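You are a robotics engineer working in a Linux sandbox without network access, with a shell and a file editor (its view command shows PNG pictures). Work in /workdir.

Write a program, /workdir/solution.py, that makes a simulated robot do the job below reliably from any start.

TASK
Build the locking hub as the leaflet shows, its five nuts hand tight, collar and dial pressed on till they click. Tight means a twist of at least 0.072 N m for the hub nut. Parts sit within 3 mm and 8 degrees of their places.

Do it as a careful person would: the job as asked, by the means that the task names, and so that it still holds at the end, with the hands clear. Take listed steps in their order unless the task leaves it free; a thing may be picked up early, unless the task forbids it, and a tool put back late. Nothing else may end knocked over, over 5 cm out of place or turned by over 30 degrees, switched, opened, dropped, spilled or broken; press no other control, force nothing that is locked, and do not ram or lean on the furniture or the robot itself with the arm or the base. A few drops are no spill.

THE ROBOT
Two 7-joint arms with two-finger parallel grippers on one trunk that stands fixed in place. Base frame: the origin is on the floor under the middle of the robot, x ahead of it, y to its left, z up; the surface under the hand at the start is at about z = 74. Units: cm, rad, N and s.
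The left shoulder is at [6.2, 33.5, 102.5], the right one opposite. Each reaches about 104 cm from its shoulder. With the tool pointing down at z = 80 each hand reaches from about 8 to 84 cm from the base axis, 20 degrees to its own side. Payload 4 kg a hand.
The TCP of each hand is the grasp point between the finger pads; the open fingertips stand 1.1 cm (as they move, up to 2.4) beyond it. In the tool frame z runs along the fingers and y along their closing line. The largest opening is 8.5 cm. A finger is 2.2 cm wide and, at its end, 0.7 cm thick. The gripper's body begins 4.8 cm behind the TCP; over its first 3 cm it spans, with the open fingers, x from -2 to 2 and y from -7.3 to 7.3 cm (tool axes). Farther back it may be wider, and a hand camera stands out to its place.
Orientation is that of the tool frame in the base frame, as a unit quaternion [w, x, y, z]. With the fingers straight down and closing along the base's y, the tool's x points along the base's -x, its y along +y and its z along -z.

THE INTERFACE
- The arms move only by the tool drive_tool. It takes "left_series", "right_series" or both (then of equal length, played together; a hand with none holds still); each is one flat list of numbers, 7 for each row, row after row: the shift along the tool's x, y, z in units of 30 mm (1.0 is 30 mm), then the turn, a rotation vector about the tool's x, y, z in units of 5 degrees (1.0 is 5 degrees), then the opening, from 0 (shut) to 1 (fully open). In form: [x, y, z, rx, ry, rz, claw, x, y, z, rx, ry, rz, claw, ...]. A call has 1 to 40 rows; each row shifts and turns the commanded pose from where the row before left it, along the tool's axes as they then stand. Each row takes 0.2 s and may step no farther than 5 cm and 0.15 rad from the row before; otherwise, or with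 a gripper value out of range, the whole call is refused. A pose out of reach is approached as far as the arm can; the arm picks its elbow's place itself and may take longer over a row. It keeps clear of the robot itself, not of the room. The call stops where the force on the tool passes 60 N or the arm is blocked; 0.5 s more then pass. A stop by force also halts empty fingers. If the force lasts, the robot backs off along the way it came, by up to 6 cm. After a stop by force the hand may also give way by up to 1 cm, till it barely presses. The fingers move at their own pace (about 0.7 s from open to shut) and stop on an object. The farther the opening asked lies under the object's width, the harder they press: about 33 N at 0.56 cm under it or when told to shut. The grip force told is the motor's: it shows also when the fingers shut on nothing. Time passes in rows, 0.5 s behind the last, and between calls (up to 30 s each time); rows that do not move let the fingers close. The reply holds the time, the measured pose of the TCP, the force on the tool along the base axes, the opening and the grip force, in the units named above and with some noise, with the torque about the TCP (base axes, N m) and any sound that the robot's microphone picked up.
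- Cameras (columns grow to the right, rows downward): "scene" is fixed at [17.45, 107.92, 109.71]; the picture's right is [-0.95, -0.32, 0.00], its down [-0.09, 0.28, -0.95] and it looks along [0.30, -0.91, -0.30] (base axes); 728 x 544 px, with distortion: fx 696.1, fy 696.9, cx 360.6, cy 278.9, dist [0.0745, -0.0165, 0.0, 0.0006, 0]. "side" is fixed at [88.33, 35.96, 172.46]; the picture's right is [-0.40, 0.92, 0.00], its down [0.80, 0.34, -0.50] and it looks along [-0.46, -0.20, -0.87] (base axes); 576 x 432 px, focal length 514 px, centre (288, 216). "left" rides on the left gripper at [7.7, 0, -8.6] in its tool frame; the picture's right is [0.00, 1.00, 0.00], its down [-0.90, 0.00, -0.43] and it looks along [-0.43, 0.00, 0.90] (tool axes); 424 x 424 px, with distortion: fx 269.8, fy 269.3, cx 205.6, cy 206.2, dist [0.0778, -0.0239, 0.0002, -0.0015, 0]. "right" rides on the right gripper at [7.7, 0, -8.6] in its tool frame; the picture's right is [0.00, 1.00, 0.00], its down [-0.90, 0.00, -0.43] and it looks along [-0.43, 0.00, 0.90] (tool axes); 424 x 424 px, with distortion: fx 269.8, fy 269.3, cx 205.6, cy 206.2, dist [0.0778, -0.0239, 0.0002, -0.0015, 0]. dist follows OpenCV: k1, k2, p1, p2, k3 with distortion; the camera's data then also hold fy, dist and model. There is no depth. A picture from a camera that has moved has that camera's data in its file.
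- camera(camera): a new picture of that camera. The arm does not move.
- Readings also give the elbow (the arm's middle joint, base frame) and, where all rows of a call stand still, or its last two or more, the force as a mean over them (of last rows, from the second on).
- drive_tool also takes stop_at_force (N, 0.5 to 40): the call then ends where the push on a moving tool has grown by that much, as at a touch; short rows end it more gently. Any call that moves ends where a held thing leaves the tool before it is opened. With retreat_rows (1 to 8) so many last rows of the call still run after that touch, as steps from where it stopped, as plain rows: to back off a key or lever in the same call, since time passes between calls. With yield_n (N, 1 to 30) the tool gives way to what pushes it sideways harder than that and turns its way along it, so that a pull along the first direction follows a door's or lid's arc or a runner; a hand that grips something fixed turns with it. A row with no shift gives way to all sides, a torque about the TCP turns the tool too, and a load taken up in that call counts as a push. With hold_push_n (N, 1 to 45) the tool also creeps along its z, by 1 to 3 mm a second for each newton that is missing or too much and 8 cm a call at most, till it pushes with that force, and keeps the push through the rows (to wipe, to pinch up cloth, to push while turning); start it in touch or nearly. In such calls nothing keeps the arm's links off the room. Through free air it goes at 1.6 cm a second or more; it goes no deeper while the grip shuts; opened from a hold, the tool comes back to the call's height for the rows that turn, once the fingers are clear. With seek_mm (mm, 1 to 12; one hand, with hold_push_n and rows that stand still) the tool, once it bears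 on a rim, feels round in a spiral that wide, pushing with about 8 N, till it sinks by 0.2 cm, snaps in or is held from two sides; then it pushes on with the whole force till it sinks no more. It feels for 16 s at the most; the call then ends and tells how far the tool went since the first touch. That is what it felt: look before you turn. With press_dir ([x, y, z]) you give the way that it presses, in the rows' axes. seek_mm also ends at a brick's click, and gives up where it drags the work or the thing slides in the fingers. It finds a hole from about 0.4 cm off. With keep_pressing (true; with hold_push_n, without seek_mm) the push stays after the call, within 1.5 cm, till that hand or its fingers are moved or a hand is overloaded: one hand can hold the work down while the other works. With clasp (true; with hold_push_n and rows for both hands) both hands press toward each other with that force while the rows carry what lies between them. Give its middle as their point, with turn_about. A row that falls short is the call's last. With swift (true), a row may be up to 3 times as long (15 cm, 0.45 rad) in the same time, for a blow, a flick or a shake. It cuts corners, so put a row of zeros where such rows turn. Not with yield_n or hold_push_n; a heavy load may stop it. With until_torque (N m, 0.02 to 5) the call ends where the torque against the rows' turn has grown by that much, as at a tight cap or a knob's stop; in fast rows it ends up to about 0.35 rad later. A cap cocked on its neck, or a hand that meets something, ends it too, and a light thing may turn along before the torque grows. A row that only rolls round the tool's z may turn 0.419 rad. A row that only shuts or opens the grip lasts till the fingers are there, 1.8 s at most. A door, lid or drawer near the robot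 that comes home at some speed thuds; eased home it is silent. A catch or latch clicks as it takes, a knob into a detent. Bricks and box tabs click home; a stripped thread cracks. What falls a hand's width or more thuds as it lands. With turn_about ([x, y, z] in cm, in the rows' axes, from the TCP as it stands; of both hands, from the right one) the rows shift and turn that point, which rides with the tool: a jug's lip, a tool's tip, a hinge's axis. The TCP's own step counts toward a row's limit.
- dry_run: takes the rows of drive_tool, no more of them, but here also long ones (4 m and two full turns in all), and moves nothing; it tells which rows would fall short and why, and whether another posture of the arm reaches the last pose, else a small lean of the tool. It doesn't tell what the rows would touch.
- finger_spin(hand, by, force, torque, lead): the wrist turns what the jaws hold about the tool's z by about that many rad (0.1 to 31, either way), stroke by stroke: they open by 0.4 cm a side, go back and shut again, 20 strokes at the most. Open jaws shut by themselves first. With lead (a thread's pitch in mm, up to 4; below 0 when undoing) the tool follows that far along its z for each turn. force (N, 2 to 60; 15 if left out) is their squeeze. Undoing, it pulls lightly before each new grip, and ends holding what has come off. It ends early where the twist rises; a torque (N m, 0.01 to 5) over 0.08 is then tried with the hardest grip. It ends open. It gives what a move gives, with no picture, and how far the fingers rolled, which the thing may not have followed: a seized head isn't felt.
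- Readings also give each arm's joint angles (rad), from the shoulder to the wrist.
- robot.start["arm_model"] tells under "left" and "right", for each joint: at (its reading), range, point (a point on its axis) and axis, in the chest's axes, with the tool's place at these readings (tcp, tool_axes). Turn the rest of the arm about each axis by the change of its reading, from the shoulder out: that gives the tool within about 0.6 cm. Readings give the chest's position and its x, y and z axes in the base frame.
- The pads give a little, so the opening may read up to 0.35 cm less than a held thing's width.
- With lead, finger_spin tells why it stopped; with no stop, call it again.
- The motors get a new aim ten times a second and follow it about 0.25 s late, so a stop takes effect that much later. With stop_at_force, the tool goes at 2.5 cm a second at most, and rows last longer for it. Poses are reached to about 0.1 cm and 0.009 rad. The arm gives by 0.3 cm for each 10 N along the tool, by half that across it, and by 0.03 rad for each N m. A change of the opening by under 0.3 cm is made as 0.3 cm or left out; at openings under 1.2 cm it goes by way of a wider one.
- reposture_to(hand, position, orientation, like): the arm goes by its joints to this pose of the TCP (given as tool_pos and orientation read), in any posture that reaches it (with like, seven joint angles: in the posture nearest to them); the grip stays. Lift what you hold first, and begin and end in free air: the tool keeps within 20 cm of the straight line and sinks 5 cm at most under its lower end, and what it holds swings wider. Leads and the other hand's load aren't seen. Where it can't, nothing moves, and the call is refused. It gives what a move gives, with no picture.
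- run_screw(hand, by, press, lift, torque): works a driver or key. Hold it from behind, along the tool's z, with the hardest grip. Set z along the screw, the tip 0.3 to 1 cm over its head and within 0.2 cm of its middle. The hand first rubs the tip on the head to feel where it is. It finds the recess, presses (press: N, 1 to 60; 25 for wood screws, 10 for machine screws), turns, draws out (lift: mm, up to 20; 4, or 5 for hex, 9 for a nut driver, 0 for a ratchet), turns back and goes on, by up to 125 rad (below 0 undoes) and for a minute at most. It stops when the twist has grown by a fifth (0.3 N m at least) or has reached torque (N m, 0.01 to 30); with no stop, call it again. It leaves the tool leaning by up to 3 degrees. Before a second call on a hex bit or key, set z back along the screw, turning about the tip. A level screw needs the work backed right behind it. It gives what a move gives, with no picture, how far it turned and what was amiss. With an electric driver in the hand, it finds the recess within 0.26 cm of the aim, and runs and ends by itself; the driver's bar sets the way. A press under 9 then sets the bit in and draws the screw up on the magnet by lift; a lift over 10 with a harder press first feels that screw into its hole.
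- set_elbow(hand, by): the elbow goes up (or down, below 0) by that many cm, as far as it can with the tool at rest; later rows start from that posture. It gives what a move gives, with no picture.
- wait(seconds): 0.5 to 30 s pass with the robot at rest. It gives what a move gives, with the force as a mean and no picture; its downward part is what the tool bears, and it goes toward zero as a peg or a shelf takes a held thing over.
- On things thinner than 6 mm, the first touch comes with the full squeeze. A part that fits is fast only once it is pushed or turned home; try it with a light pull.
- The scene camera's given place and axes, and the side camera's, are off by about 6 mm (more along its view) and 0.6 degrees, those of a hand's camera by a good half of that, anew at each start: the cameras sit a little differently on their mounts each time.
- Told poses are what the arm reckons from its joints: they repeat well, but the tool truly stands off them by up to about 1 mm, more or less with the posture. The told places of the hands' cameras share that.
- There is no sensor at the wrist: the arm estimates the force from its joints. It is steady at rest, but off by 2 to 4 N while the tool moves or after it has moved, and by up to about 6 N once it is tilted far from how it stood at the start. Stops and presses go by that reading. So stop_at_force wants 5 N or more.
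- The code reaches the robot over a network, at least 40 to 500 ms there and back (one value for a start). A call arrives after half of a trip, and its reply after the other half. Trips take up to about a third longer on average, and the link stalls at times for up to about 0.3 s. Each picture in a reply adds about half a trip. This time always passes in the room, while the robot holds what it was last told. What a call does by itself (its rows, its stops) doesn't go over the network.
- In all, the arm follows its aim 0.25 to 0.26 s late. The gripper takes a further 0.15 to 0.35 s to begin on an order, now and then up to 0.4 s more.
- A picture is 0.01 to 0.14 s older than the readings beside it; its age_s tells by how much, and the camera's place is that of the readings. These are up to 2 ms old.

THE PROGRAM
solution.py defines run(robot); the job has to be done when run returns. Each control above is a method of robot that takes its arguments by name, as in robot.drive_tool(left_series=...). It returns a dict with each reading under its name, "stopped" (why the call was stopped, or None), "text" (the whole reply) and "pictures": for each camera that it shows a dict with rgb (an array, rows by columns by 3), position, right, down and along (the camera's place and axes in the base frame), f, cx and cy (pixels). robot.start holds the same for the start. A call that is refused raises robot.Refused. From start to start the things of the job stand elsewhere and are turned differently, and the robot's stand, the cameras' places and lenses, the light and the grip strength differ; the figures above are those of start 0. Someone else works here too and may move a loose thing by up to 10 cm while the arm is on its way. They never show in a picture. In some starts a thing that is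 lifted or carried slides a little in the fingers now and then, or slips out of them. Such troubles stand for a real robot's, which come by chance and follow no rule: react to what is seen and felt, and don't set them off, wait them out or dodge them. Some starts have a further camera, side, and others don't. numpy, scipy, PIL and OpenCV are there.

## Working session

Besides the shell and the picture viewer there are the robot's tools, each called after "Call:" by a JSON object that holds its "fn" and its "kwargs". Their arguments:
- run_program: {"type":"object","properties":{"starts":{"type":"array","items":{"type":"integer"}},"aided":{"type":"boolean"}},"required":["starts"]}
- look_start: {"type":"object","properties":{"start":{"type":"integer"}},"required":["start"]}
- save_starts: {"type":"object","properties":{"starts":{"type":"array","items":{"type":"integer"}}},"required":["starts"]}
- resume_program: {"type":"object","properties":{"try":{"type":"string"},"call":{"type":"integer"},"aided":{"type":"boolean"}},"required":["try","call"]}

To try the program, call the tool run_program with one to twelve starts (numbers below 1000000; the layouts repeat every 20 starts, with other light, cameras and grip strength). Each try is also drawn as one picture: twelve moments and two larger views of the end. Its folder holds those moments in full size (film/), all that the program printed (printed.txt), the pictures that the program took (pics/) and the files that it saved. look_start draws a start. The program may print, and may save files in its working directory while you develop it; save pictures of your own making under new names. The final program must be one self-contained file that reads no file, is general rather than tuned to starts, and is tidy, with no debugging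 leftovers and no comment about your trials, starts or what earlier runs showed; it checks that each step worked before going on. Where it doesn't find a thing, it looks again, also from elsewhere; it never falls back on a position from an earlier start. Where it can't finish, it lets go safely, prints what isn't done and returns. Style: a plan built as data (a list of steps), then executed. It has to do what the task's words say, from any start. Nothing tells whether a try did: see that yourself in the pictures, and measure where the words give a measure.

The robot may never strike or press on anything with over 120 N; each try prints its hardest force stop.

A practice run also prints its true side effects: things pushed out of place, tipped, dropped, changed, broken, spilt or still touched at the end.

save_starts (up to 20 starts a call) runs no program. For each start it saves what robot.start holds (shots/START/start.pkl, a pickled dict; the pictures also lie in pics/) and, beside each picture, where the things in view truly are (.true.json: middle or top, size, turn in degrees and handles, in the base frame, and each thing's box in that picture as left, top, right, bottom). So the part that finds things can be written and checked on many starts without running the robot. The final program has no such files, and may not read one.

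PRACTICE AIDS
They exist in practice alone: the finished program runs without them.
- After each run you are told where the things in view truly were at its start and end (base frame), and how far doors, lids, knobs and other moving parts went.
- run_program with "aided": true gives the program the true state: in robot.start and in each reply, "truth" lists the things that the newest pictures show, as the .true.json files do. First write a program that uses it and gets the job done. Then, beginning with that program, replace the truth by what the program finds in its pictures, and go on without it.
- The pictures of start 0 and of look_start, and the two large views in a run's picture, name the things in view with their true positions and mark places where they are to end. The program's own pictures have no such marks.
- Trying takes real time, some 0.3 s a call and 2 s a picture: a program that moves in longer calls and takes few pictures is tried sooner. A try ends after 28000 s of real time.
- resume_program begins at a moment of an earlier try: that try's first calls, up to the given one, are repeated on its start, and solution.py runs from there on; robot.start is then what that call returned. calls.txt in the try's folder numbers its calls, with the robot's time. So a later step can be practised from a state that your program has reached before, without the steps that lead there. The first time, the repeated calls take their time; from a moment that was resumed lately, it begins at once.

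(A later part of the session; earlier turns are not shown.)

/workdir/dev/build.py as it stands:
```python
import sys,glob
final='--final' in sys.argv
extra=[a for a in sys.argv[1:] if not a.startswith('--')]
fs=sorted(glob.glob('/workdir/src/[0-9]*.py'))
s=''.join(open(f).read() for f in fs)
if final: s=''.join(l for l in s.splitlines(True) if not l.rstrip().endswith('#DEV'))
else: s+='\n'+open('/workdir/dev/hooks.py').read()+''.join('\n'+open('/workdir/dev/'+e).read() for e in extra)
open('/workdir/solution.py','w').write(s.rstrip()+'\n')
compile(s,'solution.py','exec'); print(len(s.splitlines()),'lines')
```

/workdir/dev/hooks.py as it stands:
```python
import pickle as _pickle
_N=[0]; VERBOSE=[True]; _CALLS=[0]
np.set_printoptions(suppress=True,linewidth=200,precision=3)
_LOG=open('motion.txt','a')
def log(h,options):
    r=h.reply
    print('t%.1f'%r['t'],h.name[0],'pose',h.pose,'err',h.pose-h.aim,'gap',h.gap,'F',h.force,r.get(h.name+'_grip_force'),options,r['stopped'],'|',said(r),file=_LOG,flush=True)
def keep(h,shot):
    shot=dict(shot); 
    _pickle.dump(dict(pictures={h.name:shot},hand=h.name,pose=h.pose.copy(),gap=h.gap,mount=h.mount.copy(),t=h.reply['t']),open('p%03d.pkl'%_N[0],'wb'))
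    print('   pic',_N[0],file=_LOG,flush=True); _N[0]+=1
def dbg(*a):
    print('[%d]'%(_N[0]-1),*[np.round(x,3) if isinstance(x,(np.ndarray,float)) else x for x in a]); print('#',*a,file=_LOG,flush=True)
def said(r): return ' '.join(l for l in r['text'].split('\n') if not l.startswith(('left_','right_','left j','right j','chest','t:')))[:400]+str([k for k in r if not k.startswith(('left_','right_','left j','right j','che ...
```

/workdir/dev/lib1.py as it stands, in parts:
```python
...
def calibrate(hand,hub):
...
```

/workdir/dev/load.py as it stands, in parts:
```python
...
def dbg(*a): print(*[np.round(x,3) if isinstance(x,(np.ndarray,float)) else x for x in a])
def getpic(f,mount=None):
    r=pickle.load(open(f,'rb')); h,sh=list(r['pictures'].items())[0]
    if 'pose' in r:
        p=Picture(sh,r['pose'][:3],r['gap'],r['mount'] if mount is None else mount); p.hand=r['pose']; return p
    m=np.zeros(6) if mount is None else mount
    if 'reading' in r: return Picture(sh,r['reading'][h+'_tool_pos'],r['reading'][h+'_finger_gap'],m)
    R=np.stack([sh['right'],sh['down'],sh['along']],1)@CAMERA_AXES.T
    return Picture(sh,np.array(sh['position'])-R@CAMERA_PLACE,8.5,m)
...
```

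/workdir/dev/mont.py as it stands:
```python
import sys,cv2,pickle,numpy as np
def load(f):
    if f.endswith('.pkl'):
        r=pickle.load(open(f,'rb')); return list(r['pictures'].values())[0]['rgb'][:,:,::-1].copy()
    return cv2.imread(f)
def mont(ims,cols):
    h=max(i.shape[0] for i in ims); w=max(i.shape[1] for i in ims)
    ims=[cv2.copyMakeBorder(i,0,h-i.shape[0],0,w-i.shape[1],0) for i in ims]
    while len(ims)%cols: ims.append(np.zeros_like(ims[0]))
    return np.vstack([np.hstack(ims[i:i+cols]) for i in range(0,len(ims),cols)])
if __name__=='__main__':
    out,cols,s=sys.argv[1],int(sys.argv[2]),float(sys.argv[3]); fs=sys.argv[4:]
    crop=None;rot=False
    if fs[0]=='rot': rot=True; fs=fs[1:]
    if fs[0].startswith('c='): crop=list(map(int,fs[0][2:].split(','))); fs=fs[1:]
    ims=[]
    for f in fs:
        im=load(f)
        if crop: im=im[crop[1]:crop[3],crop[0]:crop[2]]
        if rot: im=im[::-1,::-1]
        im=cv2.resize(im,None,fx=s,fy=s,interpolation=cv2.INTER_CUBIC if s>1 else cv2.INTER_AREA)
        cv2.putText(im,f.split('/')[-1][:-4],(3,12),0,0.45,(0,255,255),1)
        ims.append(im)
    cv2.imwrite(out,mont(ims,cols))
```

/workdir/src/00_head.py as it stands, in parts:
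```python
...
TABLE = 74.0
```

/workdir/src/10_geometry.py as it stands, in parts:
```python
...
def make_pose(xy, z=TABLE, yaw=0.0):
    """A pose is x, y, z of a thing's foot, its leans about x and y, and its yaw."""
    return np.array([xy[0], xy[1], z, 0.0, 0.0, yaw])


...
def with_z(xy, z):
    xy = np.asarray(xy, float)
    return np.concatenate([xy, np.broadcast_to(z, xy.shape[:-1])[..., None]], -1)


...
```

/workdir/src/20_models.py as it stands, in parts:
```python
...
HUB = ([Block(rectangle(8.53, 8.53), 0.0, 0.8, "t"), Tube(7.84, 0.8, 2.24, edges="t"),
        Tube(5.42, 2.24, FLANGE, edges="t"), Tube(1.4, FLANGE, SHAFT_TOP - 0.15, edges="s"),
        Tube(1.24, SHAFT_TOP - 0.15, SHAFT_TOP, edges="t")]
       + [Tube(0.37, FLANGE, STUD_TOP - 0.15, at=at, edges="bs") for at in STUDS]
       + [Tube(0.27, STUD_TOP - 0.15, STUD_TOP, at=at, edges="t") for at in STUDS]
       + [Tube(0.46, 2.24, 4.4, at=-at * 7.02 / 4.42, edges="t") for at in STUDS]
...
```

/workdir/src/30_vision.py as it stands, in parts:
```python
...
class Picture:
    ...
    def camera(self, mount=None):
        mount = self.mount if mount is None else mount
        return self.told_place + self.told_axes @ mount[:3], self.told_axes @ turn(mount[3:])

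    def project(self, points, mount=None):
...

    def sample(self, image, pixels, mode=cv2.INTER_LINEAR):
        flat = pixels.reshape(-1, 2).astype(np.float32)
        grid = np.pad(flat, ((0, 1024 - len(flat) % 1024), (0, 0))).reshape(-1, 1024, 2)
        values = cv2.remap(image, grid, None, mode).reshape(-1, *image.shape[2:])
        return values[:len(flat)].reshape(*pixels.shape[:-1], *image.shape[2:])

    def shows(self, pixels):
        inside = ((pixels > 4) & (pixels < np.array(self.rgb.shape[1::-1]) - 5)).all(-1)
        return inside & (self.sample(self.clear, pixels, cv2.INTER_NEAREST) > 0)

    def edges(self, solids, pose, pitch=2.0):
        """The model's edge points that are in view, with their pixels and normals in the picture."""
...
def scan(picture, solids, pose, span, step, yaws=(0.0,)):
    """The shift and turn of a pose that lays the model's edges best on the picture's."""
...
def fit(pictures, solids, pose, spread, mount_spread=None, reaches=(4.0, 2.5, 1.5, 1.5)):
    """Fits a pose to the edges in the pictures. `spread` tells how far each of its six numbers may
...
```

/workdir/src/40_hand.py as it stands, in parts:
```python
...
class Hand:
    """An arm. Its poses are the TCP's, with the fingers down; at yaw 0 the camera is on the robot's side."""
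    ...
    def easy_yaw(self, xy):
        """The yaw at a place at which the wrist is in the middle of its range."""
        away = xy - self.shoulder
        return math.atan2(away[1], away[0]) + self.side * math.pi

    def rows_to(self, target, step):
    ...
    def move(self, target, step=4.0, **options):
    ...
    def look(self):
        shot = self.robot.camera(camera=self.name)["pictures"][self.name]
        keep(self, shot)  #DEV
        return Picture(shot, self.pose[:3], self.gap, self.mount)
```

```bash
cd /workdir; cat > src/35_search.py <<'E'
# ----------------------------------------------------------------------------- finding things

CELL = 0.25
GRID = np.stack(np.meshgrid(np.arange(12.0, 92.0, CELL), np.arange(-68.0, 68.0, CELL), indexing="ij"), -1)


def top_view(pictures, z, layer):
    """The pictures' mean of a layer on a level plane z over the table; NaN where none shows it."""
    total, count = np.zeros(GRID.shape[:2], np.float32), np.zeros(GRID.shape[:2], np.float32)
    for picture in pictures:
        pixels = picture.project(with_z(GRID, TABLE + z))
        weight = picture.shows(pixels) * np.linalg.norm(with_z(GRID, TABLE + z) - picture.camera()[0], axis=-1) ** -4
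        total += weight * picture.sample(layer(picture), pixels)
        count += weight
    return np.where(count > 0, total / np.maximum(count, 1e-20), np.nan)


def ring_mean(view, inner, outer):
    """For each cell, the view's mean between two radii around it; NaN where too little is seen."""
    line = np.arange(-round(outer / CELL), round(outer / CELL) + 1) * CELL
    radius = np.hypot(*np.meshgrid(line, line))
    kernel = ((radius >= inner) & (radius <= outer)).astype(np.float32)
    total, seen = (cv2.filter2D(image, -1, kernel / kernel.sum(), borderType=cv2.BORDER_CONSTANT)
                   for image in (np.nan_to_num(view), np.isfinite(view).astype(np.float32)))
    return np.where(seen > 0.6, total / np.maximum(seen, 0.6), np.nan)


def peaks(score, least, apart, most):
    score = np.nan_to_num(score, nan=-1.0)
    for _ in range(most):
        best = np.unravel_index(score.argmax(), score.shape)
        if score[best] < least:
            return
        yield GRID[best]
        score[np.linalg.norm(GRID - GRID[best], axis=-1) < apart] = -1.0


def best_views(pictures, solids, pose, count):
    """The pictures that show most of a model's edges."""
    ranked = sorted(((len(picture.edges(solids, pose, 4.0)[0]), k) for k, picture in enumerate(pictures)), reverse=True)
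    return [pictures[k] for points, k in ranked[:count] if points >= max(8, ranked[0][0] / 2)]


def search_hub(pictures):
    view = top_view(pictures, 1.0, lambda picture: picture.tint("any"))
    score = ring_mean(view, 0.0, 8.0) - 0.5 * ring_mean(view, 11.0, 13.5)
    found = []
    for xy in peaks(score, 0.6, 6.0, 6):
        pose = make_pose(xy)
        picture = best_views(pictures, HUB, pose, 1)[0]
        pose, _ = scan(picture, [solid for solid in HUB[1:] if not solid.at.any()], pose, 4.0, 0.25)
        pose, _ = scan(picture, HUB, pose, 0.5, 0.25, np.arange(-math.pi, math.pi, 0.05))
        found.append(fit([picture], HUB, pose, [1, 1, 0.5, 0, 0, 0.1]))
        dbg('hub?', xy, score[tuple(((xy - GRID[0, 0]) / CELL).round().astype(int))], *found[-1])  #DEV
    pose, share = max(found, key=lambda each: each[1], default=(None, 0.0))
    return make_pose(pose[:2], TABLE, pose[5]) if share > 0.5 else None


E
python - <<'E'
p='/workdir/src/30_vision.py'; s=open(p).read()
s=s.replace('''    def sample(self, image''','''    def tint(self, kind):
        """For each pixel, how surely it is of this kind of colour, going by its difference from the mat's."""
        level = np.log(cv2.GaussianBlur(self.rgb, (0, 0), 1.0) + 12)
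        chroma = level[..., 1:2] - level[..., [0, 2]]
        some = chroma[self.clear > 0][::7]
        mat = np.median(some[some[:, 0] >= np.percentile(some[:, 0], 75)], 0)
        for _ in range(3):
            mat = np.median(some[np.linalg.norm(some - mat, axis=1) < 0.1], 0)
        self.mat = mat  #DEV
        return np.clip((np.linalg.norm(chroma - mat, axis=-1) - 0.07) / 0.08, 0, 1)

    def sample(self, image''')
open(p,'w').write(s)
E
cat > dev/t4.py <<'E'
from load import *
import time
ims=[]
for d in sorted(glob.glob('../runs/005_start*')):
    pics=[getpic(f'{d}/s{k}.pkl') for k in range(6)]
    t=time.time(); print(d[-2:],search_hub(pics),round(time.time()-t,1),[p.mat.round(2) for p in pics[:2]])
    v=top_view(pics,1.0,lambda p:p.tint('any')); ims.append((np.nan_to_num(v,nan=.5)*255).astype(np.uint8))
cv2.imwrite('a.png',mont(ims,3))
E
cd dev; python t4.py
```

```text
hub? [47.   10.75] 0.9524127 [47.581 11.319 73.395  0.     0.    -0.   ] 0.942
hub? [ 55. -13.] 0.840799 [ 56.83  -13.431  73.958   0.      0.      3.094] 0.19
hub? [75.25 21.25] 0.76483846 [74.519 22.78  73.795  0.     0.     2.018] 0.306
hub? [ 55.5 -56.5] 0.7308942 [ 55.383 -56.152  74.005   0.      0.      1.468] 0.239
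hub? [74.75 -6.75] 0.7258612 [71.414 -4.046 73.924  0.     0.    -0.062] 0.344
hub? [ 48.75 -55.5 ] 0.7158956 [ 52.704 -52.202  74.056   0.      0.      2.099] 0.1
21 [47.581 11.319 74.     0.     0.    -0.   ] 3.4 [array([0.26, 0.07], dtype=float32), array([0.21, 0.1 ], dtype=float32)]
hub? [43.  10.5] 0.9437019 [42.24  10.677 74.39   0.     0.    -0.002] 0.77
hub? [ 52.25 -11.75] 0.84325856 [ 54.728 -10.781  73.849   0.      0.      1.498] 0.199
hub? [73.5 20. ] 0.76510143 [72.581 21.296 73.926  0.     0.    -1.09 ] 0.273
hub? [73.25 -8.  ] 0.73385346 [68.829 -7.811 73.921  0.     0.     2.366] 0.324
hub? [ 57.25 -57.  ] 0.7296209 [ 53.295 -57.317  74.033   0.      0.      3.038] 0.203
hub? [ 50.25 -55.75] 0.7111594 [ 53.401 -56.579  74.006   0.      0.     -0.099] 0.197
22 [42.24  10.677 74.     0.     0.    -0.002] 3.3 [array([0.25, 0.1 ], dtype=float32), array([0.21, 0.12], dtype=float32)]
hub? [47.25 -4.25] 0.94913834 [47.398 -3.749 74.744  0.     0.    -0.   ] 0.77
hub? [ 54.   -27.75] 0.9177688 [ 52.481 -28.79   73.758   0.      0.     -2.487] 0.152
hub? [ 75. -17.] 0.75566655 [ 72.233 -13.982  73.903   0.      0.     -0.558] 0.284
hub? [73.25 10.5 ] 0.746994 [72.296 13.519 74.037  0.     0.    -0.988] 0.3
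hub? [47.   63.25] 0.7322155 [42.888 63.633 74.034  0.     0.    -2.795] 0.039
hub? [59.5  63.25] 0.7318519 [56.18  63.531 74.017  0.     0.    -3.139] 0.042
23 [47.398 -3.749 74.     0.     0.    -0.   ] 3.3 [array([0.23, 0.13], dtype=float32), array([0.18, 0.14], dtype=float32)]
hub? [56.75 11.25] 0.9657612 [57.299 10.914 73.987  0.     0.    -0.004] 0.7
hub? [ 62.75 -12.75] 0.9115887 [ 62.376 -11.941  74.676   0.      0.      0.045] 0.229
hub? [85.25 27.25] 0.8297951 [84.388 28.689 73.822  0.     0.    -0.231] 0.253
hub? [83.25  0.5 ] 0.8194271 [81.384  3.46  73.93   0.     0.     1.789] 0.264
hub? [ 57.25 -57.  ] 0.7324444 [ 59.007 -56.359  74.003   0.      0.      1.473] 0.225
hub? [25. 51.] 0.73075086 [24.073 55.374 73.975  0.     0.    -1.572] 0.134
24 [57.299 10.914 74.     0.     0.    -0.004] 3.3 [array([0.27, 0.1 ], dtype=float32), array([0.28, 0.07], dtype=float32)]
hub? [47.   5.5] 0.9308763 [47.177  5.776 74.454  0.     0.     0.004] 0.738
hub? [ 51.5  -17.25] 0.89720374 [ 53.06  -17.569  73.712   0.      0.     -1.682] 0.165
hub? [75.5  25.75] 0.7471293 [74.44  25.693 73.762  0.     0.    -2.785] 0.266
hub? [74.5 -2. ] 0.74484986 [73.629  0.754 73.751  0.     0.     2.6  ] 0.298
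hub? [84.25 -4.  ] 0.6858216 [85.67  -1.779 74.07   0.     0.     2.308] 0.315
hub? [53.    5.75] 0.66643006 [49.447  6.005 74.148  0.     0.    -3.144] 0.278
25 [47.177  5.776 74.     0.     0.     0.004] 3.4 [array([0.27, 0.14], dtype=float32), array([0.18, 0.18], dtype=float32)]
hub? [47.75  0.25] 0.9458642 [47.347  0.846 73.667  0.     0.    -0.006] 0.803
hub? [ 54.25 -23.75] 0.9113412 [ 53.224 -25.329  73.882   0.      0.      0.305] 0.154
hub? [ 77.75 -14.5 ] 0.7676607 [ 79.765 -14.806  73.92    0.      0.     -0.787] 0.221
hub? [78.  12.5] 0.76084566 [77.111 11.127 73.888  0.     0.    -2.702] 0.23
hub? [84.  12.5] 0.6620717 [82.789 16.01  74.122  0.     0.     1.   ] 0.241
hub? [77.   -7.75] 0.63495654 [ 73.815 -10.785  74.098   0.      0.      2.737] 0.354
26 [47.347  0.846 74.     0.     0.    -0.006] 3.3 [array([0.27, 0.1 ], dtype=float32), array([0.27, 0.1 ], dtype=float32)]
hub? [52.25  1.5 ] 0.9743923 [52.402  1.081 73.939  0.     0.     0.004] 0.886
hub? [ 61.75 -23.75] 0.9118742 [ 62.548 -23.763  74.09    0.      0.     -2.815] 0.187
hub? [ 83.  -17.5] 0.8314053 [ 80.993 -13.665  73.987   0.      0.     -0.658] 0.382
hub? [83.5 11. ] 0.8239002 [82.345 10.34  73.839  0.     0.     0.741] 0.307
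hub? [82.75 -3.25] 0.6843145 [86.358 -1.087 73.844  0.     0.     2.166] 0.3
hub? [83.  5.] 0.6837683 [82.197  4.69  74.143  0.     0.     2.75 ] 0.316
27 [52.402  1.081 74.     0.     0.     0.004] 3.5 [array([0.31, 0.07], dtype=float32), array([0.31, 0.08], dtype=float32)]
hub? [47.25 10.75] 0.92137545 [47.401 10.613 73.634  0.     0.     0.002] 0.87
hub? [ 48.75 -15.75] 0.903057 [ 47.235 -16.45   74.01    0.      0.      0.115] 0.166
hub? [76.75 29.  ] 0.7578696 [77.889 28.815 73.749  0.     0.     1.626] 0.331
hub? [81.    0.25] 0.73943293 [76.756  3.78  73.977  0.     0.    -2.141] 0.28
hub? [ 55.75 -56.25] 0.73124146 [ 55.641 -55.785  74.056   0.      0.      1.47 ] 0.236
hub? [ 49.25 -55.25] 0.71885836 [ 52.707 -51.788  73.98    0.      0.      2.11 ] 0.088
28 [47.401 10.613 74.     0.     0.     0.002] 3.5 [array([0.25, 0.13], dtype=float32), array([0.19, 0.16], dtype=float32)]
hub? [42.25  0.75] 0.98631847 [42.781  1.033 73.731  0.     0.    -0.002] 0.821
hub? [ 52.  -20.5] 0.8863052 [ 50.973 -21.973  73.844   0.      0.      0.807] 0.172
hub? [72.  21.5] 0.76629865 [70.239 21.348 74.109  0.     0.    -1.183] 0.266
hub? [71.75 -6.5 ] 0.7518625 [70.214 -3.959 74.025  0.     0.    -3.089] 0.341
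hub? [71.25  4.  ] 0.6387135 [69.244  2.641 74.198  0.     0.     0.891] 0.265
hub? [71.25 15.5 ] 0.6367212 [70.895 18.876 73.721  0.     0.    -1.514] 0.259
29 [42.781  1.033 74.     0.     0.    -0.002] 3.5 [array([0.25, 0.17], dtype=float32), array([0.22, 0.17], dtype=float32)]
hub? [42.75  1.25] 0.9881731 [42.734  1.175 74.566  0.     0.    -0.009] 0.807
hub? [ 43.25 -21.5 ] 0.860918 [ 47.089 -21.948  73.767   0.      0.      0.201] 0.296
hub? [ 64.75 -22.  ] 0.7607386 [ 64.371 -22.385  73.78    0.      0.      1.26 ] 0.311
hub? [71.75  5.5 ] 0.7217105 [74.49   5.351 73.935  0.     0.     0.048] 0.247
hub? [ 70.5  -23.75] 0.65752625 [ 67.369 -20.378  73.914   0.      0.     -2.231] 0.304
hub? [82.   6.5] 0.64094806 [83.605  6.469 73.675  0.     0.     2.887] 0.276
31 [42.734  1.175 74.     0.     0.    -0.009] 3.7 [array([0.24, 0.12], dtype=float32), array([0.21, 0.11], dtype=float32)]
hub? [48. 11.] 0.94219553 [47.974 11.23  74.588  0.     0.    -0.001] 0.906
hub? [ 48.5  -16.75] 0.9036677 [ 48.227 -18.798  73.789   0.      0.      0.825] 0.144
hub? [81.25 21.25] 0.7931741 [84.545 17.846 73.903  0.     0.     2.341] 0.314
hub? [77.75 -6.5 ] 0.76197904 [78.126 -3.614 74.134  0.     0.     2.583] 0.319
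hub? [ 55.75 -56.5 ] 0.73281384 [ 55.693 -56.043  74.02    0.      0.      1.474] 0.227
hub? [ 49.5 -55.5] 0.71845365 [ 53.531 -56.026  74.037   0.      0.     -1.668] 0.182
34 [47.974 11.23  74.     0.     0.    -0.001] 3.4 [array([0.2 , 0.11], dtype=float32), array([0.25, 0.1 ], dtype=float32)]
hub? [42.5   0.75] 0.9386838 [42.804  1.053 73.765  0.     0.     0.002] 0.847
hub? [ 41.75 -22.5 ] 0.9038276 [ 40.754 -22.279  74.479   0.      0.     -0.622] 0.192
hub? [71.5  14.75] 0.7729727 [71.734 18.506 74.052  0.     0.     2.961] 0.242
hub? [ 73.25 -12.75] 0.7577394 [ 75.266 -13.546  74.128   0.      0.      1.253] 0.417
hub? [71.75  7.75] 0.6421143 [71.385  5.538 74.307  0.     0.     0.864] 0.286
hub? [72.    1.75] 0.6377444 [71.385  5.538 74.307  0.     0.     0.864] 0.286
39 [42.804  1.053 74.     0.     0.     0.002] 3.6 [array([0.13, 0.17], dtype=float32), array([0.2 , 0.13], dtype=float32)]
```

View /workdir/dev/a.png

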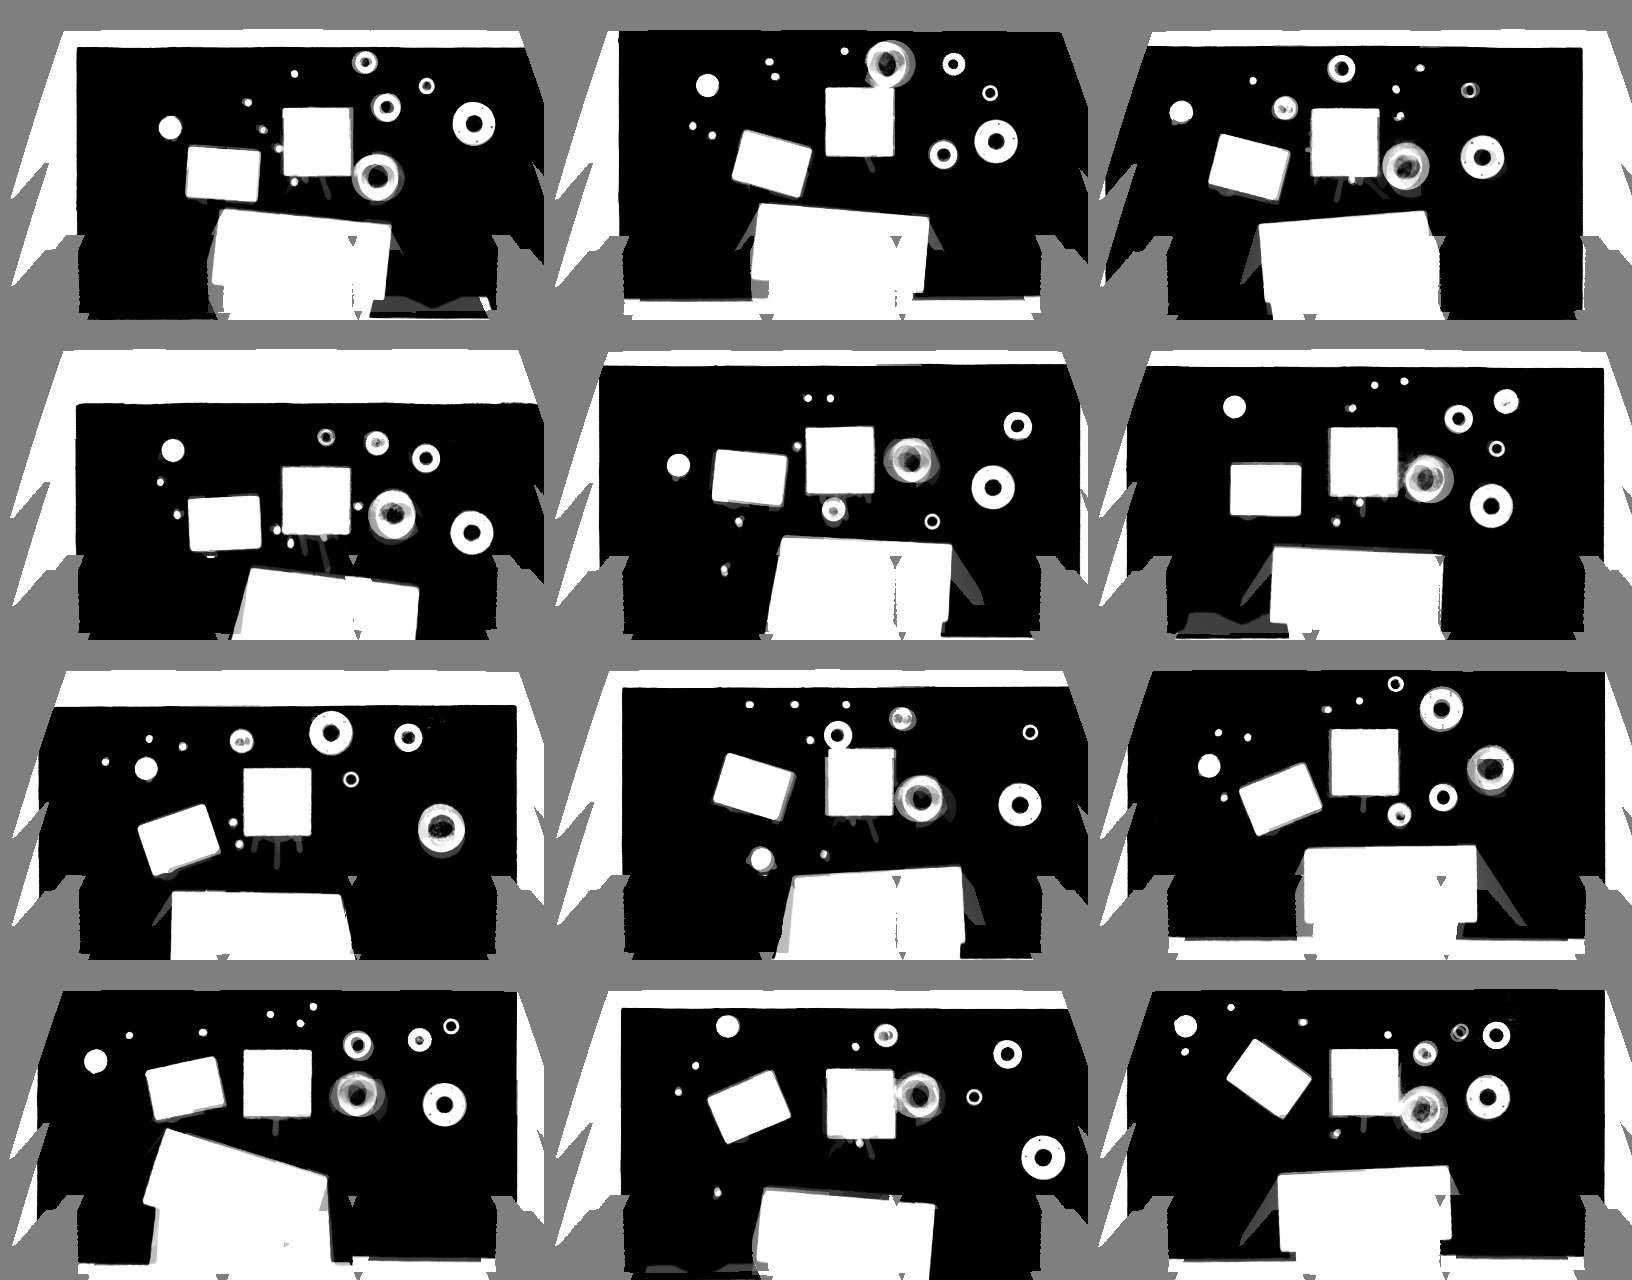

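```bash
cd /workdir; cat > dev/e11.py <<'E'
def run(robot):
    L,R=Hand(robot,'left'),Hand(robot,'right')
    def view(h,x,y):
        yaw=h.easy_yaw(np.array([x,y]))-h.side*2.85
        yaw=max(yaw,0) if h.side>0 else min(yaw,0)
        h.move(make_pose((x,y),104,yaw)); return h.look()
    def park(h):
        xy=np.array([30,54*h.side]); h.move(np.r_[h.aim[:2],max(96,h.aim[2]),0,0,h.aim[5]]); h.move(make_pose(xy,104,h.easy_yaw(xy)-h.side*2.3))
    pics=[view(R,34,-30),view(R,56,-30)]; park(R)
    pics+=[view(L,34,38),view(L,56,38),view(L,56,4),view(L,34,4)]
    hub=search_hub(pics)
    calibrate(L,hub); park(L); calibrate(R,hub)
    _pickle.dump({h.name:(h.mount,h.hub) for h in (L,R)},open('cal.pkl','wb'))
    r=robot.dry_run(right_series=[float(x) for row in R.rows_to(make_pose((20,-30),76,-0.5),100) for x in row]); print({k:v for k,v in r.items() if k!='pictures'},file=_LOG)
    r=robot.dry_run(right_series=[float(x) for row in R.rows_to(make_pose((40,-30),76,-0.5),100) for x in row]); print({k:v for k,v in r.items() if k!='pictures'},file=_LOG)
    _LOG.flush()
E
sed -i "s/^def dbg(\*a):/def dbg(*a):\n    if not VERBOSE[0]: print('#',*a,file=_LOG,flush=True); return/" dev/hooks.py; echo "VERBOSE[0]=False" >> dev/e11.py; python dev/build.py lib1.py e11.py
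```

```text
681 lines
```

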